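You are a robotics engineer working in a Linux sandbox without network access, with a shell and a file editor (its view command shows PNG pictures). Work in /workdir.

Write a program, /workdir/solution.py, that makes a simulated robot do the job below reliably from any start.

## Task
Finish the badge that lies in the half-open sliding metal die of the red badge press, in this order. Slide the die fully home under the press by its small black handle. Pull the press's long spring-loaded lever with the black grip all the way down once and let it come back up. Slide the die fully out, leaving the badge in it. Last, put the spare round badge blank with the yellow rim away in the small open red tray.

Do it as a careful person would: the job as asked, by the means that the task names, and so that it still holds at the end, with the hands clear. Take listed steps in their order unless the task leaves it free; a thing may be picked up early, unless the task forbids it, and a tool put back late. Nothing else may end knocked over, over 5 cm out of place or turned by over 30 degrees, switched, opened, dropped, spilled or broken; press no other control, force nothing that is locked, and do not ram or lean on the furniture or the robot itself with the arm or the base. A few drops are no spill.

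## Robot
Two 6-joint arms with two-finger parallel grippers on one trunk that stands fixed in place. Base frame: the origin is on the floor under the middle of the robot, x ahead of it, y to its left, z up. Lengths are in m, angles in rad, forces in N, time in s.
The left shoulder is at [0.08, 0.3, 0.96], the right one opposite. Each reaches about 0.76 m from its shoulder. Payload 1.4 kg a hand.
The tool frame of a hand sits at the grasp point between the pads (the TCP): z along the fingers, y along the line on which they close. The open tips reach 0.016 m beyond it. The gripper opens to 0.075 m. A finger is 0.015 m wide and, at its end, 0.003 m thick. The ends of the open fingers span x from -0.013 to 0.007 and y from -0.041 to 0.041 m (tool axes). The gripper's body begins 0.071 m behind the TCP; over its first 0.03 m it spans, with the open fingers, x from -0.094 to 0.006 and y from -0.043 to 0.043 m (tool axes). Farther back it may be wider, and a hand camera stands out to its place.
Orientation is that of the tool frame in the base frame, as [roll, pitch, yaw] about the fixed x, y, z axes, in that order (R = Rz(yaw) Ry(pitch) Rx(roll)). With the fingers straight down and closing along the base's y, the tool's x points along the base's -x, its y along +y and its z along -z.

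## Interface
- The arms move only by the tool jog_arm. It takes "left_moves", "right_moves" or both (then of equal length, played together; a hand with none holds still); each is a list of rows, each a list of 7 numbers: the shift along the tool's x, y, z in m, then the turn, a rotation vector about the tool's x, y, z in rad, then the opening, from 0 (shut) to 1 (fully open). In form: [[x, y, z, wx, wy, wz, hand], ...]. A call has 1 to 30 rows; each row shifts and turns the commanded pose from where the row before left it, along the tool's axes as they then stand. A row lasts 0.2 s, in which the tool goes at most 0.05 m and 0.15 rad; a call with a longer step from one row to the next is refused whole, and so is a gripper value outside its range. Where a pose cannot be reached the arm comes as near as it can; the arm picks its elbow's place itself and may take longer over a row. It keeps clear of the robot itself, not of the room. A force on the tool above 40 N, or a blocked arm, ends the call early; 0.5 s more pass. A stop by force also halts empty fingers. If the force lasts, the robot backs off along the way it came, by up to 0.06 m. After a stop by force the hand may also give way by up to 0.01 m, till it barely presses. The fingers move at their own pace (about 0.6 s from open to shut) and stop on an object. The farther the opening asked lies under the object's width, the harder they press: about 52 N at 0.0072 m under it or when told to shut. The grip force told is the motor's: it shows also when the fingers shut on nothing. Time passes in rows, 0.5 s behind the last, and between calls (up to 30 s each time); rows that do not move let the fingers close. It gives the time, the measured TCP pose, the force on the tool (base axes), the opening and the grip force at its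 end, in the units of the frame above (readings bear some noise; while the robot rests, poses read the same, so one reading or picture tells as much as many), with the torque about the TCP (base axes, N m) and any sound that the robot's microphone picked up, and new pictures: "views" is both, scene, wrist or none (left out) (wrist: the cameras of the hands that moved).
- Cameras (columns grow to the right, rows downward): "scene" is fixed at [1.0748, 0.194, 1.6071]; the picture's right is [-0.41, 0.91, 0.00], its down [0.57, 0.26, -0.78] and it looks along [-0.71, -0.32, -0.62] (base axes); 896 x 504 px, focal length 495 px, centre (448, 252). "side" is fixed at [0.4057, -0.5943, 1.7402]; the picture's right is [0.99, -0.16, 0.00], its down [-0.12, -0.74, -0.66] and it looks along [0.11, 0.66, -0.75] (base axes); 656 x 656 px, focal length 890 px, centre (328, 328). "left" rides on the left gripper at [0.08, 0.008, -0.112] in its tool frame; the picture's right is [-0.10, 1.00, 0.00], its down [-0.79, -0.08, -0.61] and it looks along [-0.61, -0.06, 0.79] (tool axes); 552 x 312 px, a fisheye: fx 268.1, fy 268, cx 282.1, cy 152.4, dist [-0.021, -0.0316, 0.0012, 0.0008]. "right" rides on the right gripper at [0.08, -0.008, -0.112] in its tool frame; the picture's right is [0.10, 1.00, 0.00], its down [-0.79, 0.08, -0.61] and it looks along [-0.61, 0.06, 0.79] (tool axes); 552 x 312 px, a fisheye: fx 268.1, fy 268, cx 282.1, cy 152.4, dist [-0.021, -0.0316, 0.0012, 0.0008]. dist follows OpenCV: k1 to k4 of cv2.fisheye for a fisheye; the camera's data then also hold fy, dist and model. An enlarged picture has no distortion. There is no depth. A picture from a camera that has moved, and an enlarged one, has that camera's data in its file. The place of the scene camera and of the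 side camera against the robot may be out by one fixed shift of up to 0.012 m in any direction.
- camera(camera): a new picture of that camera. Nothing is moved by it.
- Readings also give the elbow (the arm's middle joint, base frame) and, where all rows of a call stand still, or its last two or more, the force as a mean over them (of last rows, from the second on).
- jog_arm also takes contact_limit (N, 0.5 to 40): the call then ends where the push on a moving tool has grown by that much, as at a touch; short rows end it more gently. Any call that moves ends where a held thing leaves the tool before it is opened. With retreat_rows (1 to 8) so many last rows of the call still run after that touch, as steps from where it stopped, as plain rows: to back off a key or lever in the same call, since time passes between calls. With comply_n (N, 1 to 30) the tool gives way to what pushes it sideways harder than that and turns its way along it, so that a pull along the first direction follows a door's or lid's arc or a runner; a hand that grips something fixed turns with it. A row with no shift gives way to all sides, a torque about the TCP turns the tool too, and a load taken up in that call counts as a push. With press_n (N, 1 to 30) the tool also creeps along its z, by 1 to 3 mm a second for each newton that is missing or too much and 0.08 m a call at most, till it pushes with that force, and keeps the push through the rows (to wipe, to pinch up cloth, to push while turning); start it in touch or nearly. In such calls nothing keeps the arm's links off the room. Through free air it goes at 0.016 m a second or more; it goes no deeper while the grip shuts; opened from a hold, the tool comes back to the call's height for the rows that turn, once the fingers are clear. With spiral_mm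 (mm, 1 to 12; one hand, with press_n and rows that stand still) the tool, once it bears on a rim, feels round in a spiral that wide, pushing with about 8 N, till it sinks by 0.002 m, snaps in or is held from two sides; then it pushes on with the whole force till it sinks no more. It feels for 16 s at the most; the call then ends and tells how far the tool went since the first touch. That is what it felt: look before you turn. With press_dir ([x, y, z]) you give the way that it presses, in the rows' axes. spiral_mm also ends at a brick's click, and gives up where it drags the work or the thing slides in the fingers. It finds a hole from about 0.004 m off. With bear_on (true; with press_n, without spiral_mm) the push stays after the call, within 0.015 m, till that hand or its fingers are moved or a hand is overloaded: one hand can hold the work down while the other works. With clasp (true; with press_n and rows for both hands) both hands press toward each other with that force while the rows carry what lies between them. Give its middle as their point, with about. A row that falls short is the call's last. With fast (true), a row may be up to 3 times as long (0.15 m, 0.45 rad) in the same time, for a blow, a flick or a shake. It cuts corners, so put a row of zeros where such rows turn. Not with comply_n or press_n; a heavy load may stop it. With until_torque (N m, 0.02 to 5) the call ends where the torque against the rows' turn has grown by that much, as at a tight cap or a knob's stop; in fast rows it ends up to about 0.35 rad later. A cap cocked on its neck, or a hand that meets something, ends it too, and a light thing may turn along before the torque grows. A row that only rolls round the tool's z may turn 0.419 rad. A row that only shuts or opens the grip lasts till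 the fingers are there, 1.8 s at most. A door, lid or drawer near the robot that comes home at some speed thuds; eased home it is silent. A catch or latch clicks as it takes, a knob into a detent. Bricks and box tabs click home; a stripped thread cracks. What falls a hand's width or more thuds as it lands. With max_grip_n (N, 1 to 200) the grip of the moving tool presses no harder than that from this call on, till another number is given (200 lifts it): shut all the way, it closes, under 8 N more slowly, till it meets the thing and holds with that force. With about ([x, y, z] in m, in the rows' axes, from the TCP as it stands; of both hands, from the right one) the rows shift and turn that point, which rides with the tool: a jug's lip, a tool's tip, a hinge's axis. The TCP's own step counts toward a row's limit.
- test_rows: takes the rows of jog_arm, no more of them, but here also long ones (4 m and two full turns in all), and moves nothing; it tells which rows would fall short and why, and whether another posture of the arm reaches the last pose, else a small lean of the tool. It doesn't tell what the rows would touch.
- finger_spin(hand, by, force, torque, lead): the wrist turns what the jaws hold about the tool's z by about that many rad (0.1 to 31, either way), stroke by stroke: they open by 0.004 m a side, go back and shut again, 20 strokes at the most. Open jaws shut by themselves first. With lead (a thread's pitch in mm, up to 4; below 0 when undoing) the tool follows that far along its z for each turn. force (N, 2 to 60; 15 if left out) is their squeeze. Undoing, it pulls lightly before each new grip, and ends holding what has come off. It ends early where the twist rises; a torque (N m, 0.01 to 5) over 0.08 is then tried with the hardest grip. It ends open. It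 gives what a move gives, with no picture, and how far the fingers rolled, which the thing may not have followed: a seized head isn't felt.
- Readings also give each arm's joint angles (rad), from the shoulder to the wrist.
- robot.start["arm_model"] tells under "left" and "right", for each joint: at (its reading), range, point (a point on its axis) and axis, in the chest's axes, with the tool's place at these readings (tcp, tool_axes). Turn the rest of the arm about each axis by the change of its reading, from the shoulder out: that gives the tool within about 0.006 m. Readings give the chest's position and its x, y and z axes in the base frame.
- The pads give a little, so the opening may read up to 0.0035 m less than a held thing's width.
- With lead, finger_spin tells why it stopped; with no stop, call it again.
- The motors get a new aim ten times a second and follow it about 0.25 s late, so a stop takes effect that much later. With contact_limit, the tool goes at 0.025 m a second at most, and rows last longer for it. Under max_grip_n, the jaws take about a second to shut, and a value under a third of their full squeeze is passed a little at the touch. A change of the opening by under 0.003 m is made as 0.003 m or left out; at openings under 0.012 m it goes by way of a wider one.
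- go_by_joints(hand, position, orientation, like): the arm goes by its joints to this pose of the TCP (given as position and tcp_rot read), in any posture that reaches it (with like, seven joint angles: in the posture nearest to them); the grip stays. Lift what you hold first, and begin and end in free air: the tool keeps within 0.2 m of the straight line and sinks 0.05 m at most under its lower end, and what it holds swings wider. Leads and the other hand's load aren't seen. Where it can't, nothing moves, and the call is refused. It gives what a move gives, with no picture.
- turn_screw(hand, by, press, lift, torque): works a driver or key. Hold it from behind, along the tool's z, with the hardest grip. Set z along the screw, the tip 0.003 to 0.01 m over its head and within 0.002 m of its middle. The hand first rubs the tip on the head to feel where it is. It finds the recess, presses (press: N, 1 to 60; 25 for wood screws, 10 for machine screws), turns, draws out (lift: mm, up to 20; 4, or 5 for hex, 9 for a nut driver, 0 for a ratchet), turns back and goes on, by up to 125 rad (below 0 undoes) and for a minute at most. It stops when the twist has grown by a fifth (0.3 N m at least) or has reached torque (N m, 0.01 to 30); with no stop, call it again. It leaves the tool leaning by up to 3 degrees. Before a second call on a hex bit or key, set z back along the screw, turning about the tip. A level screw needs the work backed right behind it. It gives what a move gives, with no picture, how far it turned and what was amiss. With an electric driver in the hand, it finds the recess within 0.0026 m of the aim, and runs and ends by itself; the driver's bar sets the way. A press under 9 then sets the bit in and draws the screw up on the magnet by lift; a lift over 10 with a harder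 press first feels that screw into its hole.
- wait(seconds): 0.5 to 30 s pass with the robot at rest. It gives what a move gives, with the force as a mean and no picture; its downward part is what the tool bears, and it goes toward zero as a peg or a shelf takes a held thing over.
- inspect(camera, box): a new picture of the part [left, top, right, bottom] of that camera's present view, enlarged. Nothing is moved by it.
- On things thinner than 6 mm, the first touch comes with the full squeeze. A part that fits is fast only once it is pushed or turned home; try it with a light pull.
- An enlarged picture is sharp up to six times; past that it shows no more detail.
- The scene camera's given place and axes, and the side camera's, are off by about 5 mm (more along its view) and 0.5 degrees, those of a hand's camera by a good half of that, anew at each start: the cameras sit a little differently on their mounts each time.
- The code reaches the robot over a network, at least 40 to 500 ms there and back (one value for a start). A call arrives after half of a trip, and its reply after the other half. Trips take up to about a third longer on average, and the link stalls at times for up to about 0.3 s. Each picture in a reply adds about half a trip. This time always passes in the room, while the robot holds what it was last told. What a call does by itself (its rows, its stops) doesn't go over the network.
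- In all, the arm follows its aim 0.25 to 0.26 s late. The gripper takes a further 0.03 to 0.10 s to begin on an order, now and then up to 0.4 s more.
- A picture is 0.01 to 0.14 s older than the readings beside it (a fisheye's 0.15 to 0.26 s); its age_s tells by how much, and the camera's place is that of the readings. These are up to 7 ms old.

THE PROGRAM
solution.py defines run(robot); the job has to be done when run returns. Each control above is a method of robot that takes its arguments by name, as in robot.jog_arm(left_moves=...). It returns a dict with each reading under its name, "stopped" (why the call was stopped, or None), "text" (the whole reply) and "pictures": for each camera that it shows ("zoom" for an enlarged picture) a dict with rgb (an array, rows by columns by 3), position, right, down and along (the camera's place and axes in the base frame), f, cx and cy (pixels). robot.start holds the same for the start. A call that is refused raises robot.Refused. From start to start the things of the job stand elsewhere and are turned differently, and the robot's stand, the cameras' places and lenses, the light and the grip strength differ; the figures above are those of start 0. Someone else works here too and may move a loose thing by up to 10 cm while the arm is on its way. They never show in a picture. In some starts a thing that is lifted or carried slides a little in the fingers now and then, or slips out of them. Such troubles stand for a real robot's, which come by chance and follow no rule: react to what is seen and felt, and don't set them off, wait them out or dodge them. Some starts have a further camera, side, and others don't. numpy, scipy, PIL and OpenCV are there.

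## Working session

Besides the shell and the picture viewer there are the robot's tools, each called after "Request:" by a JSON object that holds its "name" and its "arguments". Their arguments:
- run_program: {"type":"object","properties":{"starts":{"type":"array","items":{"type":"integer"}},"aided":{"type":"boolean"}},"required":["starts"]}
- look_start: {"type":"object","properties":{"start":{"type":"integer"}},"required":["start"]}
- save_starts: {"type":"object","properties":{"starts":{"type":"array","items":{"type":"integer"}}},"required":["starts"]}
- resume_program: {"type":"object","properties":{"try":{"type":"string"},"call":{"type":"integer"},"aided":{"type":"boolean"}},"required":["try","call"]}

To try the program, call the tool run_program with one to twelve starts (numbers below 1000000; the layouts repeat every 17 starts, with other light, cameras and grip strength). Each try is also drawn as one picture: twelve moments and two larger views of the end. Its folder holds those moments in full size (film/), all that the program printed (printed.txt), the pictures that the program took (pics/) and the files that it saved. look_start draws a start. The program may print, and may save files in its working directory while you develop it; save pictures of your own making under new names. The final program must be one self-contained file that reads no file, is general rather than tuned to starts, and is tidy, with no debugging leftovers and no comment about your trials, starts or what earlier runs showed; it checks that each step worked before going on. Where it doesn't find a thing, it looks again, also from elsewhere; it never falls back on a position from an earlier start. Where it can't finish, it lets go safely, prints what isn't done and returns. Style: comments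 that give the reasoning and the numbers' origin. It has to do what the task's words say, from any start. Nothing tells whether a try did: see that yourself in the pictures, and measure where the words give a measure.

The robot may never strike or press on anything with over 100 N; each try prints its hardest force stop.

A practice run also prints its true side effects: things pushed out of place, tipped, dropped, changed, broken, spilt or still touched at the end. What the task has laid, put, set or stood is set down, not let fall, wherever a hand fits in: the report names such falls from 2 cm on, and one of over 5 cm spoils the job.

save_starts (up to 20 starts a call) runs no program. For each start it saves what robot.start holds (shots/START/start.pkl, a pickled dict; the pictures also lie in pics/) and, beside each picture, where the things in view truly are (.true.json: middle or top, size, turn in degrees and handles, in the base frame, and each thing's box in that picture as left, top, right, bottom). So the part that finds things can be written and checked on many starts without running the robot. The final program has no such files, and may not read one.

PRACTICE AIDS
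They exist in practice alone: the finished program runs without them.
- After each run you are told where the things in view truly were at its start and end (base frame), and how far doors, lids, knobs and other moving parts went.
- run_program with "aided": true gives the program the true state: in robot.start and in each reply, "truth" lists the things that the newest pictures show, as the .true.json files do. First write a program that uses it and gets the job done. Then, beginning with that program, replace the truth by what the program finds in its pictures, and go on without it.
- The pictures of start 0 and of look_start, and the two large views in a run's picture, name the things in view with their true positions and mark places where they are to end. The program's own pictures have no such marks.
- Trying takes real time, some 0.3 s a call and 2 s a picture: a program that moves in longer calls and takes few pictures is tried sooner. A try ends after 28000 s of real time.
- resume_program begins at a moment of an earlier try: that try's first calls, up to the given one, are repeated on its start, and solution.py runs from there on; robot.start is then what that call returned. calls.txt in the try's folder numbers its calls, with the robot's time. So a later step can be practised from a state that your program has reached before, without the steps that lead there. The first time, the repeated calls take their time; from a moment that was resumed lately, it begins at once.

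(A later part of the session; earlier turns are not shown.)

Request:
{"name": "run_program", "arguments": {"starts": [57,58,59,60,61,62]}}

```text
start 57: the program ran to its end; ended at 167 s after 87 calls; force stops 0; side effects: none; picture: runs/012_start57/film.png
truly, at the start (base frame, m): badge die middle [0.657, -0.176, 0.773], slid to 0.05 (shut 0.0, open 0.085); badge press lever middle [0.66, -0.179, 1.045], turned to -0.0 degrees (shut 0.0, open 60.0); badge blank middle [0.414, 0.1, 0.753], turned -89.0 degrees; badge tin middle [0.595, 0.013, 0.765], turned 128.0 degrees; badge blank middle [0.658, 0.261, 0.753], turned -45.0 degrees; badge blank middle [0.661, -0.18, 0.784], turned -45.0 degrees; press ram middle [0.697, -0.216, 0.828], slid to 0.0 (shut -0.001, open 0.022); half deck middle [0.722, 0.07, 0.756], turned -139.0 degrees
truly, at the end (base frame, m): badge die middle [0.632, -0.151, 0.773], slid to 0.085 (shut 0.0, open 0.085); badge press lever middle [0.66, -0.179, 1.045], turned to -0.0 degrees (shut 0.0, open 60.0); badge blank middle [0.598, 0.012, 0.757], turned -87.0 degrees; badge tin middle [0.596, 0.012, 0.765], turned 128.0 degrees; badge blank middle [0.658, 0.261, 0.753], turned -45.0 degrees; badge blank middle [0.637, -0.156, 0.784], turned -45.0 degrees; press ram middle [0.697, -0.216, 0.828], slid to 0.0 (shut -0.001, open 0.022); half deck middle [0.722, 0.07, 0.756], turned -139.0 degrees
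truly, parts that move: badge die slides from 0 (shut) to 85 (open) mm: 50 at the start, -0 to 85 on the way, 85 at the end; badge press lever turns from 0 (shut) to 60 (open) degrees: -0 at the start, -0 to 57.3 on the way, -0 at the end; press ram slides from -1 (shut) to 22 (open) mm: 0 at the start, 0 to 19.1 on the way, 0 at the end; card shuffler run button slides from 0 (shut) to 3 (open) mm: -0 at the start, -0 to -0 on the way, -0 at the end; shuffler drawer slides from 0 (shut) to 105 (open) mm: 0 at the start, 0 to 0 on the way, 0 at the end; card shuffler battery cover turns from 0 (shut) to 110 (open) degrees: -0 at the start, -0 to -0 on the way, -0 at the end; night drawer slides from 0 (shut) to 270 (open) mm: 0 at the start, 0 to 0 on the way, 0 at the end; counting coin bank zero button slides from 0 (shut) to 3 (open) mm: -0 at the start, -0 to -0 on the way, -0 at the end
Done: slide the die home
Done: pull the lever
Done: slide the die out
Done: put the blank in the tray

start 58: the program ran to its end; ended at 142 s after 89 calls; force stops 0; side effects: none; picture: runs/012_start58/film.png
truly, at the start (base frame, m): badge die middle [0.622, -0.141, 0.773], slid to 0.05 (shut 0.0, open 0.085); badge press lever middle [0.624, -0.144, 1.045], turned to -0.0 degrees (shut 0.0, open 60.0); badge blank middle [0.302, 0.175, 0.753], turned 180.0 degrees; badge tin middle [0.417, 0.1, 0.765], turned -119.0 degrees; badge blank middle [0.516, 0.403, 0.753], turned -45.0 degrees; half deck middle [0.58, 0.212, 0.756], turned -139.0 degrees; badge blank middle [0.626, -0.145, 0.784], turned -45.0 degrees; press ram middle [0.661, -0.18, 0.828], slid to 0.0 (shut -0.001, open 0.022); half deck middle [0.686, 0.318, 0.756], turned -131.0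 degrees; night drawer middle [0.553, 0.182, 0.489], slid to 0.0 (shut 0.0, open 0.27)
truly, at the end (base frame, m): badge die middle [0.597, -0.116, 0.773], slid to 0.085 (shut 0.0, open 0.085); badge press lever middle [0.624, -0.144, 1.045], turned to -0.0 degrees (shut 0.0, open 60.0); badge blank middle [0.414, 0.101, 0.757], turned 179.0 degrees; badge tin middle [0.417, 0.1, 0.765], turned -119.0 degrees; badge blank middle [0.516, 0.403, 0.753], turned -45.0 degrees; half deck middle [0.58, 0.212, 0.756], turned -139.0 degrees; badge blank middle [0.601, -0.12, 0.784], turned -45.0 degrees; press ram middle [0.661, -0.18, 0.828], slid to 0.0 (shut -0.001, open 0.022); half deck middle [0.686, 0.318, 0.756], turned -131.0 degrees; night drawer middle [0.553, 0.182, 0.489], slid to 0.0 (shut 0.0, open 0.27)
truly, parts that move: badge die slides from 0 (shut) to 85 (open) mm: 50 at the start, -0 to 85 on the way, 85 at the end; badge press lever turns from 0 (shut) to 60 (open) degrees: -0 at the start, -0 to 57.4 on the way, -0 at the end; press ram slides from -1 (shut) to 22 (open) mm: 0 at the start, 0 to 19.1 on the way, 0 at the end; night drawer slides from 0 (shut) to 270 (open) mm: 0 at the start, 0 to 0 on the way, 0 at the end; card shuffler run button slides from 0 (shut) to 3 (open) mm: -0 at the start, -0 to -0 on the way, -0 at the end; shuffler drawer slides from 0 (shut) to 105 (open) mm: 0 at the start, 0 to 0 on the way, 0 at the end; card shuffler battery cover turns from 0 (shut) to 110 (open) degrees: -0 at the start, -0 to -0 on the way, -0 at the end
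Done: slide the die home
Done: pull the lever
Done: slide the die out
Done: put the blank in the tray

start 59: the program ran to its end; ended at 133 s after 91 calls; force stops 0; side effects: none; picture: runs/012_start59/film.png
truly, at the start (base frame, m): badge die middle [0.586, -0.106, 0.773], slid to 0.05 (shut 0.0, open 0.085); badge press lever middle [0.589, -0.108, 1.045], turned to -0.0 degrees (shut 0.0, open 60.0); badge blank middle [0.304, 0.161, 0.753], turned 122.0 degrees; badge tin middle [0.49, 0.069, 0.765], turned -135.0 degrees; half deck middle [0.535, 0.257, 0.756], turned -139.0 degrees; badge blank middle [0.471, 0.448, 0.753], turned -45.0 degrees; press ram middle [0.626, -0.145, 0.828], slid to 0.0 (shut -0.001, open 0.022); half deck middle [0.641, 0.363, 0.756], turned -131.0 degrees; badge blank middle [0.59, -0.11, 0.784], turned -45.0 degrees
truly, at the end (base frame, m): badge die middle [0.562, -0.081, 0.773], slid to 0.085 (shut 0.0, open 0.085); badge press lever middle [0.589, -0.108, 1.045], turned to -0.0 degrees (shut 0.0, open 60.0); badge blank middle [0.488, 0.071, 0.757], turned 124.0 degrees; badge tin middle [0.49, 0.069, 0.765], turned -135.0 degrees; half deck middle [0.535, 0.257, 0.756], turned -139.0 degrees; badge blank middle [0.471, 0.448, 0.753], turned -45.0 degrees; press ram middle [0.626, -0.145, 0.828], slid to 0.0 (shut -0.001, open 0.022); half deck middle [0.641, 0.363, 0.756], turned -131.0 degrees; badge blank middle [0.566, -0.085, 0.784], turned -45.0 degrees; nickel coin middle [0.804, 0.39, 0.755], turned -48.0 degrees
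truly, parts that move: badge die slides from 0 (shut) to 85 (open) mm: 50 at the start, -0 to 85 on the way, 85 at the end; badge press lever turns from 0 (shut) to 60 (open) degrees: -0 at the start, -0 to 57.5 on the way, -0 at the end; press ram slides from -1 (shut) to 22 (open) mm: 0 at the start, 0 to 19.1 on the way, 0 at the end; card shuffler run button slides from 0 (shut) to 3 (open) mm: -0 at the start, -0 to -0 on the way, -0 at the end; shuffler drawer slides from 0 (shut) to 105 (open) mm: 0 at the start, 0 to 0 on the way, 0 at the end; card shuffler battery cover turns from 0 (shut) to 110 (open) degrees: -0 at the start, -0 to -0 on the way, -0 at the end
Done: slide the die home
Done: pull the lever
Done: slide the die out
Done: put the blank in the tray

start 60: the program ran to its end; ended at 130 s after 92 calls; force stops 0; side effects: none; picture: runs/012_start60/film.png
truly, at the start (base frame, m): badge die middle [0.622, -0.141, 0.773], slid to 0.05 (shut 0.0, open 0.085); badge press lever middle [0.624, -0.144, 1.045], turned to -0.0 degrees (shut 0.0, open 60.0); badge blank middle [0.295, 0.218, 0.753], turned -133.0 degrees; badge tin middle [0.429, 0.011, 0.765], turned -62.0 degrees; badge blank middle [0.558, 0.361, 0.753], turned -45.0 degrees; half deck middle [0.622, 0.17, 0.756], turned -139.0 degrees; badge blank middle [0.626, -0.145, 0.784], turned -45.0 degrees; press ram middle [0.661, -0.18, 0.828], slid to 0.0 (shut -0.001, open 0.022); half deck middle [0.728, 0.276, 0.756], turned -131.0 degrees
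truly, at the end (base frame, m): badge die middle [0.597, -0.116, 0.773], slid to 0.085 (shut 0.0, open 0.085); badge press lever middle [0.624, -0.144, 1.045], turned to -0.0 degrees (shut 0.0, open 60.0); badge blank middle [0.432, 0.01, 0.757], turned -152.0 degrees; badge tin middle [0.429, 0.011, 0.765], turned -62.0 degrees; badge blank middle [0.558, 0.361, 0.753], turned -45.0 degrees; badge blank middle [0.601, -0.12, 0.784], turned -45.0 degrees; half deck middle [0.622, 0.17, 0.756], turned -139.0 degrees; press ram middle [0.661, -0.18, 0.828], slid to 0.0 (shut -0.001, open 0.022); half deck middle [0.728, 0.276, 0.756], turned -131.0 degrees
truly, parts that move: badge die slides from 0 (shut) to 85 (open) mm: 50 at the start, -0 to 85 on the way, 85 at the end; badge press lever turns from 0 (shut) to 60 (open) degrees: -0 at the start, -0 to 57.3 on the way, -0 at the end; press ram slides from -1 (shut) to 22 (open) mm: 0 at the start, 0 to 19.1 on the way, 0 at the end; card shuffler run button slides from 0 (shut) to 3 (open) mm: -0 at the start, -0 to -0 on the way, -0 at the end; shuffler drawer slides from 0 (shut) to 105 (open) mm: 0 at the start, 0 to 0 on the way, 0 at the end; card shuffler battery cover turns from 0 (shut) to 110 (open) degrees: -0 at the start, -0 to -0 on the way, -0 at the end; night drawer slides from 0 (shut) to 270 (open) mm: 0 at the start, 0 to 0 on the way, 0 at the end
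Done: slide the die home
Done: pull the lever
Done: slide the die out
Done: put the blank in the tray

start 61: the program ran to its end; ended at 156 s after 114 calls; force stops 0; side effects: none; picture: runs/012_start61/film.png
truly, at the start (base frame, m): badge die middle [0.622, -0.141, 0.773], slid to 0.05 (shut 0.0, open 0.085); badge press lever middle [0.624, -0.144, 1.045], turned to -0.0 degrees (shut 0.0, open 60.0); badge blank middle [0.296, 0.206, 0.753], turned -131.0 degrees; badge tin middle [0.498, 0.051, 0.765], turned 138.0 degrees; badge blank middle [0.61, 0.369, 0.753], turned -45.0 degrees; badge blank middle [0.626, -0.145, 0.784], turned -45.0 degrees; press ram middle [0.661, -0.18, 0.828], slid to 0.0 (shut -0.001, open 0.022); half deck middle [0.673, 0.178, 0.756], turned -139.0 degrees; half deck middle [0.779, 0.284, 0.756], turned -131.0 degrees; night drawer middle [0.553, 0.182, 0.489], slid to 0.0 (shut 0.0, open 0.27)
truly, at the end (base frame, m): badge die middle [0.597, -0.116, 0.773], slid to 0.085 (shut 0.0, open 0.085); badge press lever middle [0.624, -0.144, 1.045], turned to -0.0 degrees (shut 0.0, open 60.0); badge blank middle [0.501, 0.049, 0.757], turned -136.0 degrees; badge tin middle [0.498, 0.051, 0.765], turned 138.0 degrees; badge blank middle [0.601, -0.12, 0.784], turned -45.0 degrees; press ram middle [0.661, -0.18, 0.828], slid to 0.0 (shut -0.001, open 0.022); badge blank middle [0.61, 0.369, 0.753], turned -45.0 degrees; half deck middle [0.673, 0.178, 0.756], turned -139.0 degrees; half deck middle [0.779, 0.284, 0.756], turned -131.0 degrees
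truly, parts that move: badge die slides from 0 (shut) to 85 (open) mm: 50 at the start, -0 to 85 on the way, 85 at the end; badge press lever turns from 0 (shut) to 60 (open) degrees: -0 at the start, -0 to 57.4 on the way, -0 at the end; press ram slides from -1 (shut) to 22 (open) mm: 0 at the start, 0 to 19.1 on the way, 0 at the end; night drawer slides from 0 (shut) to 270 (open) mm: 0 at the start, 0 to 0 on the way, 0 at the end; card shuffler run button slides from 0 (shut) to 3 (open) mm: -0 at the start, -0 to -0 on the way, -0 at the end; shuffler drawer slides from 0 (shut) to 105 (open) mm: 0 at the start, 0 to 0 on the way, 0 at the end; card shuffler battery cover turns from 0 (shut) to 110 (open) degrees: -0 at the start, -0 to -0 on the way, -0 at the end
Done: slide the die home
Done: pull the lever
Done: slide the die out
Done: put the blank in the tray

start 62: the program ran to its end; ended at 124 s after 86 calls; force stops 0; side effects: none; picture: runs/012_start62/film.png
truly, at the start (base frame, m): badge die middle [0.622, -0.141, 0.773], slid to 0.05 (shut 0.0, open 0.085); badge press lever middle [0.624, -0.144, 1.045], turned to -0.0 degrees (shut 0.0, open 60.0); badge blank middle [0.262, 0.142, 0.753], turned 71.0 degrees; badge tin middle [0.49, 0.138, 0.765], turned -134.0 degrees; badge blank middle [0.549, 0.371, 0.753], turned -45.0 degrees; half deck middle [0.612, 0.18, 0.756], turned -139.0 degrees; badge blank middle [0.626, -0.145, 0.784], turned -45.0 degrees; press ram middle [0.661, -0.18, 0.828], slid to 0.0 (shut -0.001, open 0.022); half deck middle [0.718, 0.286, 0.756], turned -131.0 degrees
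truly, at the end (base frame, m): badge die middle [0.597, -0.116, 0.773], slid to 0.085 (shut 0.0, open 0.085); badge press lever middle [0.624, -0.144, 1.045], turned to -0.0 degrees (shut 0.0, open 60.0); badge blank middle [0.493, 0.138, 0.757], turned 92.0 degrees; badge tin middle [0.49, 0.138, 0.765], turned -134.0 degrees; badge blank middle [0.549, 0.371, 0.753], turned -45.0 degrees; half deck middle [0.612, 0.18, 0.756], turned -139.0 degrees; badge blank middle [0.601, -0.121, 0.784], turned -45.0 degrees; press ram middle [0.661, -0.18, 0.828], slid to 0.0 (shut -0.001, open 0.022); half deck middle [0.718, 0.286, 0.756], turned -131.0 degrees
truly, parts that move: badge die slides from 0 (shut) to 85 (open) mm: 50 at the start, -0 to 85 on the way, 85 at the end; badge press lever turns from 0 (shut) to 60 (open) degrees: -0 at the start, -0 to 57.3 on the way, -0 at the end; press ram slides from -1 (shut) to 22 (open) mm: 0 at the start, 0 to 19.1 on the way, 0 at the end; card shuffler run button slides from 0 (shut) to 3 (open) mm: -0 at the start, -0 to -0 on the way, -0 at the end; shuffler drawer slides from 0 (shut) to 105 (open) mm: 0 at the start, 0 to 0 on the way, 0 at the end; card shuffler battery cover turns from 0 (shut) to 110 (open) degrees: -0 at the start, -0 to -0 on the way, -0 at the end; night drawer slides from 0 (shut) to 270 (open) mm: 0 at the start, 0 to 0 on the way, 0 at the end
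Done: slide the die home
Done: pull the lever
Done: slide the die out
Done: put the blank in the tray
```

```bash
cd /workdir && ls && wc -l src/*.py && cat src/00_head.py src/10_vision.py
```

```text
__pycache__
ba0.py
dbg.py
dev.py
devlib.py
exp.py
f1.txt
f2.txt
hand0.py
k2.py
kin.py
mk.sh
pics
runs
sh.py
shots
solution.py
src
start0
summ.py
t_cal.py
t_find.py
t_hand.py
t_hand2.py
t_model.py
t_tray.py
    8 src/00_head.py
  295 src/10_vision.py
   69 src/20_models.py
  115 src/25_find.py
  131 src/30_hand.py
   32 src/35_search.py
  171 src/40_press.py
  199 src/50_blank.py
   20 src/60_run.py
 1040 total
import cv2
import numpy as np
from scipy import ndimage
from scipy.optimize import least_squares
from scipy.spatial import ConvexHull
from scipy.spatial.transform import Rotation

DEBUG = True
# ---------------------------------------------------------------- geometry

UP = np.array([0.0, 0.0, 1.0])


def unit(v):
    v = np.asarray(v, float)
    return v / (np.linalg.norm(v, axis=-1, keepdims=True) + 1e-12)


def turn(rotvec):
    return Rotation.from_rotvec(rotvec).as_matrix()


def rotvec(matrix):
    return Rotation.from_matrix(matrix).as_rotvec()


class Pose:
    """A place and axes. a @ b chains two poses, a(points) carries points."""

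    def __init__(self, p=(0, 0, 0), R=np.eye(3)):
        self.p, self.R = np.array(p, float), np.array(R, float)

    def __matmul__(self, other):
        return Pose(self(other.p), self.R @ other.R)

    def __call__(self, points):
        return np.asarray(points, float) @ self.R.T + self.p

    def inv(self):
        return Pose(-self.p @ self.R, self.R.T)

    def shifted(self, by):
        return Pose(self.p + by, self.R)


def flat_pose(x, y, z, yaw):
    return Pose([x, y, z], turn(UP * yaw))


def nudged(pose, x, about):
    """pose shifted by x[:3] and turned by x[3:6] about a point."""
    R = turn(x[3:6])
    return Pose(about + x[:3] + R @ (pose.p - about), R @ pose.R)


class View:
    """A picture with its camera, pinhole or fisheye, and how far that may be off its given pose (m, rad)."""

    def __init__(self, picture, doubt=(0.006, 0.009)):
        self.doubt = doubt
        self.rgb = np.asarray(picture["rgb"], np.float32)
        self.size = np.array(self.rgb.shape[1::-1])
        axes = np.column_stack([picture[k] for k in ("right", "down", "along")])
        self.pose = Pose(picture["position"], turn(rotvec(axes)))
        self.f = np.array([picture["f"], picture.get("fy", picture["f"])])
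        self.centre = np.array([picture["cx"], picture["cy"]]) - 0.5
        self.dist = picture["dist"] if picture.get("model") == "fisheye" else None
        self.usable = np.ones(self.rgb.shape[:2], np.uint8)
        self.maps = {}

    def pixels(self, points):
        """Pixels of points given in the camera's own frame."""
        xy, z = points[..., :2], points[..., 2:]
        if self.dist is None:
            return self.centre + self.f * xy / np.maximum(z, 1e-3)
        r = np.linalg.norm(xy, axis=-1, keepdims=True) + 1e-9
        a = np.arctan2(r, z)
        # The lens polynomial folds back past its image circle (about 1.05 rad).
        k = np.minimum(a, 1.1) ** 2
        return self.centre + self.f * xy / r * a * np.polyval([*self.dist[::-1], 1], k)

    def ray(self, pixel):
        """The direction of a pixel in the camera's own frame."""
        xy = (np.asarray(pixel, float) - self.centre) / self.f
        if self.dist is None:
            return unit([*xy, 1])
        a = bent = np.linalg.norm(xy)
        for _ in range(8):
            a = bent / np.polyval([*self.dist[::-1], 1], min(a, 1.1) ** 2)
        return np.r_[unit(xy) * np.sin(a), np.cos(a)]

    def sample(self, image, pixels):
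        shape = pixels.shape[:-1]
        at = pixels.reshape(-1, 2).T[::-1]
        return ndimage.map_coordinates(image, at, order=1, cval=0).reshape(shape)

    def colour(self, name):
        """How much each pixel is of that colour. Ratios, so the light's level cancels."""
        if name not in self.maps:
            r, g, b = cv2.GaussianBlur(self.rgb, (0, 0), 0.6).transpose(2, 0, 1)
            top = np.maximum(np.maximum(r, g), b)
            self.maps[name] = {
                "red": lambda: np.clip(((r - np.maximum(g, b)) / (top + 8) - 0.22) / 0.22, 0, 1),
                "green": lambda: np.clip(((g - np.maximum(r, b)) / (top + 8) - 0.05) / 0.2, 0, 1),
                "yellow": lambda: np.clip(((g - b) / (top + 8) - 0.22) / 0.18, 0, 1)
                * np.clip((g / (r + 1) - 0.68) / 0.08, 0, 1) * np.clip((1.12 - g / (r + 1)) / 0.08, 0, 1),
                "black": lambda: np.clip((0.75 - top / np.percentile(top, 70)) / 0.4, 0, 1),
            }[name]().astype(np.float32)
        return self.maps[name]


# ---------------------------------------------------------------- outline fitting

class Solid:
    """A convex body with the curves that can form its outline.

    An outline lies at `radius` beside such a curve: a rounded edge beside the
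    edge of the box's core, a cylinder's flank beside its axis. Colour None is
    chrome, which mirrors its surroundings and so gives no edge to trust.
    """

    def __init__(self, colour, normals, offsets, points, tangents, radius):
        self.colour, self.normals, self.offsets = colour, normals, offsets
        self.points, self.tangents, self.radius = points, tangents, radius

    def distance(self, points):
        """How far the nearest of these points is from the body, at least."""
        return (points @ self.normals.T - self.offsets).max(1).min()

    def depth(self, eye, rays):
        """Where each ray enters the body, inf if it misses."""
        along = rays @ self.normals.T
        t = (self.offsets - self.normals @ eye) / np.where(np.abs(along) < 1e-9, 1e-9, along)
        enter = np.where(along <= -1e-9, t, 0).max(1)
        return np.where(enter < np.where(along > -1e-9, t, np.inf).min(1), enter, np.inf)


def box(colour, low, high, rounding=0.0, counts=(16, 12, 4)):
    low, high, eye = np.array(low, float), np.array(high, float), np.eye(3)
    points, tangents = [], []
    for k, n in enumerate(counts):
        for corner in ((0, 0), (0, 1), (1, 0), (1, 1)):
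            share = np.empty((n, 3))
            share[:, k] = (np.arange(n) + 0.5) / n
            share[:, [(k + 1) % 3, (k + 2) % 3]] = corner
            points.append(low + rounding + share * (high - low - 2 * rounding))
            tangents.append(np.tile(eye[k], (n, 1)))
    points = np.vstack(points)
    # Seen across a corner a rounded box is up to 0.3 of the rounding smaller.
    offsets = np.r_[high, -low] - 0.3 * rounding
    return Solid(colour, np.vstack([eye, -eye]), offsets, points, np.vstack(tangents),
                 np.full(len(points), rounding))


def cylinder(colour, a, b, radius, around=16, along=8):
    a, b = np.array(a, float), np.array(b, float)
    axis = unit(b - a)
    e1 = unit(np.cross(axis, [0.3, 0.5, 0.8]))
    angle = np.arange(around)[:, None] * 2 * np.pi / around
    spokes = np.cos(angle) * e1 + np.sin(angle) * np.cross(axis, e1)
    rim = np.cross(axis, spokes)
    middle = a + (np.arange(along)[:, None] + 0.5) / max(along, 1) * (b - a)
    return Solid(colour, np.vstack([spokes, axis, -axis]), np.r_[spokes @ a + radius, axis @ b, -axis @ a],
                 np.vstack([a + radius * spokes, b + radius * spokes, middle]),
                 np.vstack([rim, rim, np.tile(axis, (along, 1))]),
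                 np.r_[np.zeros(2 * around), np.full(along, radius)])


def taper(colour, end, root, along=10):
    """The body between two four-cornered faces; the end face's edges count as outline too."""
    lines = [(a, b, along) for a, b in zip(end, root)] + [(a, b, 3) for a, b in zip(end, np.roll(end, 1, 0))]
    points = np.vstack([a + (np.arange(n)[:, None] + 0.5) / n * (b - a) for a, b, n in lines])
    tangents = np.vstack([np.tile(unit(b - a), (n, 1)) for a, b, n in lines])
    planes = ConvexHull(np.vstack([end, root])).equations
    return Solid(colour, planes[:, :3], -planes[:, 3], points, tangents, np.zeros(len(points)))


def outline_candidates(solids, eye):
    """Both sides of every curve as seen from eye: points, outward normals, owners, radii."""
    points = np.vstack([s.points for s in solids])
    radius = np.concatenate([s.radius for s in solids])
    owner = np.concatenate([np.full(len(s.points), i) for i, s in enumerate(solids)])
    normal = unit(np.cross(np.vstack([s.tangents for s in solids]), points - eye))
    normal, radius = np.vstack([normal, -normal]), np.tile(radius, 2)
    return np.vstack([points, points]) + radius[:, None] * normal, normal, np.tile(owner, 2), radius


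def visible_outline(view, solids, camera):
    """The candidates that show as a border between two colours: indices, pixels, normals, colours."""
    points, normal, owner, radius = outline_candidates(solids, camera.p)
    colours = np.array([s.colour or "chrome" for s in solids] + ["nothing"])

    def first_hit(targets):
        rays = unit(targets - camera.p)
        depths = [s.depth(camera.p, rays) for s in solids] + [np.full(len(rays), 1e3)]
        return np.argmin(depths, axis=0)

    pixel = np.linalg.norm(points - camera.p, axis=1) / view.f[0]
    margin = (np.maximum(pixel, 0.0006) + np.minimum(0.5 * radius, 0.002))[:, None] * normal
    inside, outside = first_hit(points - margin), first_hit(points + margin)
    own, other = colours[owner], colours[outside]
    # A body of plain colour shows by the hole that it leaves in the colour round it.
    hole = own == "plain"
    keep = (inside == owner) & (own != other) & (own != "chrome") & ((other != "chrome") | (own != "red"))
    keep &= ~hole | np.isin(other, ("red", "green", "yellow"))
    keep &= ~((own == "red") & (other == "black"))
    to_camera = camera.inv()
    uv = view.pixels(to_camera(points))
    n = unit(view.pixels(to_camera(points + margin)) - uv)
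    keep &= view.sample(view.usable, uv) > 0
    n[hole] *= -1
    index = np.flatnonzero(keep)
    return index, uv[index], n[index], np.where(hole, other, own)[index]


def find_edges(view, uv, n, colours, reach):
    """Along each normal, the offset (pixels) at which the colour ends, and how clear that is."""
    steps = np.arange(-reach - 4, reach + 4.1, 0.5)
    line = uv[:, None] + steps[:, None] * n[:, None]
    profile = np.zeros(line.shape[:2])
    for name in set(colours):
        profile[colours == name] = view.sample(view.colour(name), line[colours == name])
    drop = -ndimage.gaussian_filter1d(profile, 2.0, order=1, axis=1) * 5.0
    drop *= ndimage.minimum_filter1d(view.sample(view.usable, line), 5, axis=1)
    # Of two like edges the nearer one is the likelier.
    best = 8 + np.argmax((drop * (1 - 0.4 * (steps / (reach + 1)) ** 2))[:, 8:-8], axis=1)
    rows = np.arange(len(uv))
    # The thresholds of the colour maps shift a blurred edge, so place it
    # afresh where the raw colour is half way between that of its two sides.
    near = np.arange(-2.5, 2.6, 0.5)
    line = uv[:, None] + (steps[best][:, None] + near)[..., None] * n[:, None]
    rgb = np.stack([view.sample(view.rgb[..., k], line) for k in range(3)], -1)
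    before, after = rgb[:, :2].mean(1, keepdims=True), rgb[:, -2:].mean(1, keepdims=True)
    share = ((rgb - after) * (before - after)).sum(-1) / (((before - after) ** 2).sum(-1) + 1e-6)
    return steps[best] + 0.5 * (np.clip(share, 0, 1).sum(1) - len(near) / 2), drop[rows, best]


class Fit:
    """Fits a model's outlines to views.

    scene(x) gives the solids and each view's camera pose in the model's frame;
    x starts at zero and sigma is how far each entry may plausibly stray.
    """

    def __init__(self, views, scene, sigma, start=None):
        self.views, self.scene, self.sigma = views, scene, np.array(sigma, float)
        self.x = np.zeros(len(sigma)) if start is None else np.array(start, float)
        self.spread = self.sigma

    def edges(self, x, reach):
        solids, cameras = self.scene(x)
        found = []
        for view, camera in zip(self.views, cameras):
            index, uv, n, colours = visible_outline(view, solids, camera)
            offset, clear = find_edges(view, uv, n, colours, reach) if len(index) else (np.zeros(0),) * 2
            found.append((index, uv, n, colours, offset, clear))
        return found

    def refine(self, reaches):
        for reach in reaches:
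            found = self.edges(self.x, reach)

            def along_normals(x):
                solids, cameras = self.scene(x)
                return np.concatenate([
                    (view.pixels(camera.inv()(outline_candidates(solids, camera.p)[0][f[0]])) * f[2]).sum(1)
                    for view, camera, f in zip(self.views, cameras, found)])

            offset, clear = (np.concatenate([f[k] for f in found]) for k in (4, 5))
            here = along_normals(self.x)
            J = np.column_stack([(along_normals(self.x + 0.01 * d) - here) / 0.01 for d in np.diag(self.sigma)])
            step = np.zeros(len(self.x))
            for scale in np.geomspace(reach, max(0.6, reach / 6), 6):
                # Neighbouring edge points err together, hence a variance of 4 px^2 each.
                w = (clear > 0.25) / (1 + ((offset - J @ step) / scale) ** 2) ** 2 / 4
                H = J.T @ (w[:, None] * J) + np.eye(len(step))
                step = np.linalg.solve(H, J.T @ (w * offset) - self.x / self.sigma)
            self.x = self.x + step * self.sigma
            self.spread = np.sqrt(np.diag(np.linalg.inv(H))) * self.sigma
        return self

    def agreement(self, colour=None, within=1.5):
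        """The share of the predicted outline that is there, and the number of such points."""
        found = self.edges(self.x, 3)
        good = np.concatenate([((np.abs(f[4]) < within) & (f[5] > 0.25))[(f[3] == colour) | (colour is None)]
                               for f in found])
        return good.sum() / max(len(good), 1), int(good.sum())


def best_shift(view, solids, camera, reach):
    """The turn of the camera (model's axes) that lays the whole outline best on the picture."""
    _, uv, n, colours = visible_outline(view, solids, camera)
    if len(uv) < 10:
        return np.zeros(3)
    step = reach / 16
    shifts = np.stack(np.meshgrid(*[np.arange(-16, 17) * step] * 2), -1).reshape(-1, 1, 2)
    score = -0.1 * len(uv) * (shifts[:, 0] ** 2).sum(1) / reach ** 2
    for name in set(colours):
        blurred = cv2.GaussianBlur(view.colour(name) * view.usable, (0, 0), step / 2)
        at, across = uv[colours == name] + shifts, step * n[colours == name]
        score += (view.sample(blurred, at - across) - view.sample(blurred, at + across)).sum(1)
    middle = uv.mean(0)
    return camera.R @ np.cross(view.ray(middle + shifts[np.argmax(score), 0]), view.ray(middle))
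```

```bash
cd /workdir && cat src/20_models.py src/25_find.py
```

```text
# ---------------------------------------------------------------- the things' shapes
# All sizes are in metres, triangulated from enlarged pictures.
# Press frame: origin on the table under the ram, x the way the die slides out, z up.

DIE_TRAVEL = 0.085                          # from home (badge under the ram) to fully out
HALF_OPEN = 0.6 * DIE_TRAVEL                # a first guess; the hand's camera measures it
KNOB_X, KNOB_TOP, KNOB_RADIUS = 0.064, 0.047, 0.0077    # the die's handle, with the die home
PIVOT = np.array([-0.020, 0.0, 0.160])      # of the lever, which turns about y
LEVER_UP = np.array([0.0905, 0.0, 0.170])   # from the pivot to the grip's middle, at rest
LEVER_TRAVEL = np.radians(57.3)             # till the ram meets the badge in the die
GRIP_RADIUS, GRIP_HALF = 0.0117, 0.040
BADGE_RADIUS, BADGE_FACE, BADGE_HEIGHT = 0.0217, 0.0157, 0.006   # the rim lies between the two radii
TRAY_HALF, TRAY_HEIGHT, TRAY_FLOOR = np.array([0.060, 0.050]), 0.030, 0.004


def lever_grip(swing=0.0):
    return PIVOT + turn([0, swing, 0]) @ LEVER_UP


def badge_solids(colour, x, top):
    return [cylinder(colour, [x, 0, top - 0.0005], [x, 0, top], BADGE_RADIUS, 32, 0),
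            cylinder("plain", [x, 0, top - 0.0004], [x, 0, top + 0.0001], BADGE_FACE, 24, 0)]


def press_solids(slide):
    grip, across = lever_grip(), np.array([0, GRIP_HALF, 0])
    solids = [box("red", [-0.080, -0.065, 0], [0.140, 0.065, 0.014], 0.004, (24, 16, 1)),       # plate
              box("red", [-0.070, -0.024, 0.01], [-0.040, 0.024, 0.164], 0.004, (3, 4, 16)),    # column
              box("red", [-0.0675, 0.025, 0.114], [0.0175, 0.033, 0.164], 0.002, (10, 1, 6)),   # cheeks
              box("red", [-0.0675, -0.033, 0.114], [0.0175, -0.025, 0.164], 0.002, (10, 1, 6)),
              cylinder(None, [0, 0, 0.053], [0, 0, 0.072], 0.024, 12, 0),                       # ram
              cylinder(None, [0, 0, 0.06], [0, 0, 0.134], 0.010, 8, 0),
              cylinder(None, PIVOT, grip, 0.011, 8, 0),
              cylinder("black", grip - across, grip + across, GRIP_RADIUS, 12, 12),
              box(None, [slide - 0.036, -0.036, 0.014], [slide + 0.036, 0.036, 0.033], 0, (1, 1, 1)),
              box(None, [slide, -0.007, 0.014], [slide + 0.060, 0.007, 0.029], 0, (1, 1, 1)),
              cylinder("black", [slide + KNOB_X, 0, 0.017], [slide + KNOB_X, 0, KNOB_TOP], KNOB_RADIUS)]
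    screws = [cylinder("plain", [x, y, 0.014], [x, y, 0.0165], 0.0045, 8, 0)
              for x in (-0.065, 0.125) for y in (-0.052, 0.052)]
    return solids + screws + badge_solids("green", slide, 0.037)


def blank_solids():
    return badge_solids("yellow", 0, BADGE_HEIGHT)


def tray_solids():
    return [box("red", [*-TRAY_HALF, 0], [*TRAY_HALF, TRAY_HEIGHT], 0.002, (14, 12, 3))]


def hand_solids(width):
    """The wedge-shaped fingers in the tool frame, and the slide behind them."""
    solids = []
    for side in (-1, 1):
        faces = [np.array([[0.006, side * (width / 2 + inner), z], [0.006, side * (width / 2 + outer), z],
                           [x, side * (width / 2 + outer), z], [x, side * (width / 2 + inner), z]])
                 for z, inner, outer, x in ((0.0165, 0.0008, 0.0036, -0.006), (-0.0107, 0.001, 0.0086, -0.028),
                                            (-0.048, 0.003, 0.0243, -0.084))]
        solids += [taper("black", *faces[:2]), taper("black", *faces[1:])]
        y = sorted([side * width / 2, side * (width / 2 + 0.028)])
        solids.append(box(None, [-0.094, y[0], -0.075], [0.007, y[1], -0.047], 0, (2, 2, 2)))
    return solids + [box(None, [-0.094, -0.045, -0.12], [0.007, 0.045, -0.063], 0, (4, 4, 4))]


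def hand_bulk(width):
    """Points on all of a hand that could knock against something: gripper, camera and wrist motors."""
    solids = hand_solids(width) + [box(None, [0.066, -0.025, -0.141], [0.100, 0.025, -0.107], 0, (2, 2, 2)),
                                   box(None, [-0.145, -0.04, -0.26], [0.0, 0.04, -0.13], 0, (6, 4, 6))]
    return np.vstack([solid.points for solid in solids])
# ---------------------------------------------------------------- finding things on the desk

DESK_Z = 0.75       # a first guess only: near a thing the hand's camera measures afresh
CELL = 0.004
# A grid of places on the desk that covers all that the arms reach.
DESK = np.stack(np.meshgrid(np.arange(0.1, 1.0, CELL), np.arange(-0.8, 0.8, CELL), [DESK_Z], indexing="ij"), -1)[:, :, 0]


def from_above(view, colour, height):
    """The view's colour map laid flat on the plane at that height over the desk, and what it sees of that."""
    points = view.pose.inv()(DESK + height * UP)
    pixels = view.pixels(points)
    seen = (view.sample(view.usable, pixels) * (points[..., 2] > 0)).astype(np.float32)
    return view.sample(view.colour(colour), pixels) * seen, seen


def within(point, radius):
    """The cells of the desk that lie that near to a point, seen from above."""
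    return np.linalg.norm(DESK[..., :2] - point[:2], axis=-1) < radius


def likely_places(views, layers, yaws, size, least_score, allowed=True):
    """The few allowed places in each view where a pattern of that size matches best.

    A layer is (colour, height, weight, inside(x, y)): that part of the plane
    should show that colour or, with a negative weight, should not.
    """
    half = int(size / CELL)
    kx, ky = np.meshgrid(*[np.arange(-half, half + 1) * CELL] * 2, indexing="ij")
    places = []
    for view in views:
        flat = [from_above(view, colour, height) for colour, height, _, _ in layers]
        scores = np.zeros((len(yaws), *DESK.shape[:2]), np.float32)
        for score, yaw in zip(scores, yaws):
            x, y = kx * np.cos(yaw) + ky * np.sin(yaw), ky * np.cos(yaw) - kx * np.sin(yaw)
            for planes, (_, _, weight, inside) in zip(flat, layers):
                kernel = inside(x, y).astype(np.float32)
                coloured, seen = (cv2.filter2D(plane, -1, kernel / kernel.sum(), borderType=cv2.BORDER_CONSTANT)
                                  for plane in planes)
                # What the hand hides counts neither way, as long as a third is in sight.
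                score += weight * coloured / np.maximum(seen, 0.3)
        scores *= allowed
        least = max(least_score, 0.6 * scores.max())
        for _ in range(3):
            k, i, j = np.unravel_index(np.argmax(scores), scores.shape)
            if scores[k, i, j] > least:
                places.append(flat_pose(*DESK[i, j], yaws[k]))
            scores[:, max(0, i - half // 2):i + half // 2 + 1, max(0, j - half // 2):j + half // 2 + 1] = -1
    return places


def rectangle(x0, x1, half_y, band=None):
    """A rectangle, or the band of that width round it."""
    def inside(x, y):
        out = np.maximum(np.maximum(x0 - x, x - x1), np.abs(y) - half_y)
        return out <= 0 if band is None else (out > band / 2) & (out < band * 1.5)
    return inside


def ring(inner, outer):
    return lambda x, y: (np.hypot(x, y) >= inner) & (np.hypot(x, y) <= outer)


def fit_on_desk(view, guess, solids):
    """Slide and turn the model on the desk till it fits the view: its pose and the agreement."""
    def scene(x):
        place = flat_pose(x[0], x[1], x[3], x[2])
        return solids, [(guess @ place).inv() @ nudged(view.pose, np.r_[0, 0, 0, x[4:]], view.pose.p)]

    fit = Fit([view], scene, [0.02, 0.02, 0.15, view.doubt[0]] + [view.doubt[1]] * 3).refine([12, 8, 6, 4, 3])
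    share, count = fit.agreement()
    # A short piece of outline fits almost anywhere.
    return guess @ flat_pose(fit.x[0], fit.x[1], 0, fit.x[2]), share * min(1, count / 25)


def confirmed(views, guesses, solids, least_agreement):
    """The guess at which the model's outline is there best, averaged over the views that see it; or None."""
    best, found = 0, None
    for guess in guesses:
        fits = [fit_on_desk(view, guess, solids) for view in views]
        if DEBUG: print('   cand', guess.p[:2], np.degrees(rotvec(guess.R)[2]).round(), [round(float(f[1]), 2) for f in fits])
        good = [(guess.inv() @ pose, share ** 3) for pose, share in fits if share > least_agreement]
        weights = [weight for _, weight in good]
        if sum(weights) > best:
            mean = np.average([[*pose.p, rotvec(pose.R)[2]] for pose, _ in good], 0, weights)
            best, found = sum(weights), guess @ flat_pose(*mean)
    return found


def find_press(views):
    layers = [("red", 0.014, 1.0, rectangle(-0.080, 0.140, 0.065)),
              ("red", 0.014, -0.6, rectangle(-0.080, 0.140, 0.065, 0.015)),
              ("red", 0.140, 0.4, rectangle(-0.068, 0.018, 0.033)),
              ("green", 0.037, 0.6, rectangle(HALF_OPEN - 0.022, HALF_OPEN + 0.022, 0.022)),
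              ("black", lever_grip()[2], 0.2, rectangle(0.058, 0.082, GRIP_HALF))]
    places = likely_places(views, layers, np.radians(np.arange(0, 360, 7.5)), 0.19, 0.45)
    return confirmed(views, places, press_solids(HALF_OPEN), 0.4)


def find_tray(views, allowed, expected=()):
    x, y = TRAY_HALF
    layers = [("red", TRAY_HEIGHT / 2, 1.0, rectangle(-x, x, y)),
              ("red", TRAY_HEIGHT / 2, -0.8, rectangle(-x, x, y, 0.016))]
    places = likely_places(views, layers, np.radians(np.arange(0, 180, 7.5)), 0.115, 0.35, allowed)
    # Seen aslant, the height of the walls can make the short side look like the long one.
    places += [place @ flat_pose(0, 0, 0, np.pi / 2) for place in places]
    return confirmed(views, [*expected, *places], tray_solids(), 0.55)


def find_blank(views, allowed, expected=()):
    layers = [("yellow", BADGE_HEIGHT, 1.0, ring(BADGE_FACE, BADGE_RADIUS)),
              ("yellow", BADGE_HEIGHT, -0.7, ring(0, 0.010)),
              ("yellow", BADGE_HEIGHT, -1.0, ring(0.028, 0.038))]
    places = likely_places(views, layers, [0.0], 0.04, 0.15, allowed)
    return confirmed(views, [*expected, *places], blank_solids(), 0.55)
```

```bash
cd /workdir && cat src/30_hand.py src/35_search.py
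```

```text
# ---------------------------------------------------------------- a hand

FULL_OPENING = 0.075
HAND_DOUBT = (0.012, 0.06)      # how far a hand may be from where its motors place it (m, rad)


def attitude(heading, tilt, lean=0.0):
    """Tool axes: fingers down and tilted forward along heading, leant sideways by lean."""
    return turn(UP * heading) @ turn([-lean, 0, 0]) @ turn([0, -tilt, 0]) @ np.diag([-1.0, 1.0, -1.0])


def backed(pose, by):
    """The pose drawn back along its fingers."""
    return pose.shifted(-by * pose.R[:, 2])


def pushing(pose, lead):
    """The aim that makes the soft arm push along lead (about 0.2 N a mm) without tipping the tool.

    Under a load the arm bends as if hinged 0.4 m behind the TCP, so the aim turns about that point.
    """
    return Pose(pose.p + lead, turn(np.cross(pose.R[:, 2], lead) / 0.4) @ pose.R)


class Hand:
    """One arm. `read` is what the motors tell, `aim` what they were told, `pose` the best
    guess of the truth: the reading with the error that the hand's camera last showed."""

    def __init__(self, robot, side):
        self.robot, self.side = robot, side
        self.take(robot.start)
        self.aim, self.rest, self.opening = self.read, self.read, self.width
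        self.offset, self.twist = np.zeros(3), np.eye(3)
        self.mount, self.calibrated = self.read.inv() @ View(robot.start["pictures"][side]).pose, False
        self.shoulder = np.add(robot.start["chest position"], robot.start["arm_model"][side]["point"][1])

    def take(self, reply):
        def get(name):
            return reply[f"{self.side}_{name}"]
        self.reply, self.stopped = reply, reply["stopped"]
        self.read = Pose(get("position"), Rotation.from_euler("xyz", get("tcp_rot")).as_matrix())
        self.force, self.width = np.array(get("wrist_force")), get("gripper_width")

    @property
    def pose(self):
        return Pose(self.read.p + self.offset, self.twist @ self.read.R)

    def as_read(self, pose):
        return Pose(pose.p - self.offset, self.twist.T @ pose.R)

    def rows(self, path):
        grip = float(np.clip(self.opening / FULL_OPENING, 0, 1))
        moves = [a.inv() @ b for a, b in zip(path, path[1:])]
        return [[*move.p.tolist(), *rotvec(move.R).tolist(), grip] for move in moves]

    def reaches(self, *poses):
        rows = self.rows([self.aim, *map(self.as_read, poses)])
        return "fall short" not in self.robot.test_rows(**{f"{self.side}_moves": rows})["text"]

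    def drive(self, aims, step=0.025, rest=1, **options):
        """Lead the motors' aim through these poses in rows of at most `step`, then stand for `rest` rows."""
        path = [self.aim]
        for goal in aims:
            start = path[-1]
            shift, w = goal.p - start.p, rotvec(start.R.T @ goal.R)
            count = max(1, int(np.ceil(max(np.linalg.norm(shift) / step, np.linalg.norm(w) / 0.1))))
            path += [Pose(start.p + shift * s, start.R @ turn(w * s)) for s in np.arange(1, count + 1) / count]
        rows = self.rows(path + [path[-1]] * rest)
        for first in range(0, len(rows), 30):
            self.take(self.robot.jog_arm(**{f"{self.side}_moves": rows[first:first + 30]}, **options))
            if self.stopped:
                self.aim = self.read
                return False
        self.aim = path[-1]
        return True

    def go(self, *poses, **options):
        return self.drive([self.as_read(p) for p in poses], **options)

    def settle(self, goal, within=0.002, tries=4):
        """Friction leaves the tool up to a centimetre off its aim, so lead the aim past the goal."""
        for _ in range(tries):
            miss, w = goal.p - self.pose.p, rotvec(goal.R @ self.pose.R.T)
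            if np.linalg.norm(miss) < within and np.linalg.norm(w) < 0.025:
                break
            self.drive([Pose(self.aim.p + miss, turn(w) @ self.aim.R)], step=0.008)

    def set_opening(self, width, **options):
        self.opening = width
        self.drive([], rest=4, **options)

    def go_to_rest(self):
        """Back to where the hand began. What the camera showed of its error held only where it was."""
        self.offset, self.twist, self.opening = np.zeros(3), np.eye(3), FULL_OPENING
        if self.aim is not self.rest:
            self.go(self.rest)
            self.aim = self.read if self.stopped else self.rest

    def view(self, held=()):
        """A picture of the hand's camera, with the hand and the solids that it holds masked out."""
        view = View(self.robot.camera(camera=self.side)["pictures"][self.side], HAND_DOUBT)
        if not self.calibrated and not held:
            self.calibrate(view)
        view.pose = self.pose @ self.mount
        for solid in [*hand_solids(self.width), *held]:
            corners = view.pixels(self.mount.inv()(solid.points))
            cv2.fillConvexPoly(view.usable, cv2.convexHull(np.clip(corners, -5e3, 5e3).astype(np.int32)), 0)
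        view.usable = cv2.erode(view.usable, np.ones((6, 6)))
        return view

    def calibrate(self, view):
        """The camera sits some millimetres off its given place; the fingers' outline on a bright ground shows where."""
        solids, mount = hand_solids(self.width), self.mount
        fit = Fit([view], lambda x: (solids, [nudged(mount, x, mount.p)]), [0.007] * 3 + [0.008] * 3)
        self.calibrated = fit.refine([12, 9, 6, 4, 3, 3]).agreement()[0] > 0.7
        if DEBUG: print('  mount', self.side, fit.x, fit.agreement())
        if self.calibrated:
            self.mount = nudged(mount, fit.x, mount.p)

    def fit(self, view, frame, shape, sigma=(), doubt=HAND_DOUBT):
        """Fit shape(*further unknowns), standing at frame, by moving the hand about its TCP."""
        camera, tcp = frame.inv() @ view.pose, frame.inv()(self.pose.p)
        w = best_shift(view, shape(*np.zeros(len(sigma))), camera, 400 * doubt[1] + 2000 * doubt[0])
        start = [*np.cross(w, tcp - camera.p), *w, *np.zeros(len(sigma))]
        fit = Fit([view], lambda x: (shape(*x[6:]), [nudged(camera, x, tcp)]),
                  [doubt[0]] * 3 + [doubt[1]] * 3 + list(sigma), start)
        return fit.refine([16, 12, 8, 5, 4, 3])

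    def adopt(self, fit, frame):
        self.offset = self.offset + frame.R @ fit.x[:3]
        self.twist = turn(frame.R @ fit.x[3:6]) @ self.twist
# ---------------------------------------------------------------- searching

class Unfinished(Exception):
    """A step could not be done; the text says why."""


# Where the left hand goes to look round (the right one opposite): x, y, heading and tilt in degrees.
# All are 0.27 m over the desk and close to the shoulder, so clear of whatever stands on the desk.
LOOKOUTS = [(0.33, 0.40, -45, 25), (0.32, 0.36, -50, 0), (0.25, 0.55, 20, 10), (0.34, 0.33, -5, 25)]


def fixed_views(robot):
    names = [name for name in ("scene", "side") if name in robot.start["pictures"]]
    return [View(robot.camera(camera=name)["pictures"][name]) for name in names]


def search(robot, free_hands, find, what):
    """Ask the fixed cameras; failing that, move the free hands about, which also uncovers what they hid."""
    found = find(fixed_views(robot))
    for x, y, heading, tilt in LOOKOUTS if found is None else []:
        for hand in free_hands:
            sign = np.sign(hand.shoulder[1])
            hand.go(Pose([x, sign * y, DESK_Z + 0.27], attitude(np.radians(sign * heading), np.radians(tilt))))
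        found = find(fixed_views(robot)) or find([hand.view() for hand in free_hands])
        if found:
            break
    for hand in free_hands:
        hand.go_to_rest()
    if found is None:
        raise Unfinished(f"no camera shows {what}")
    if DEBUG: print('found', what, found.p, np.degrees(rotvec(found.R)[2]))
    return found
```

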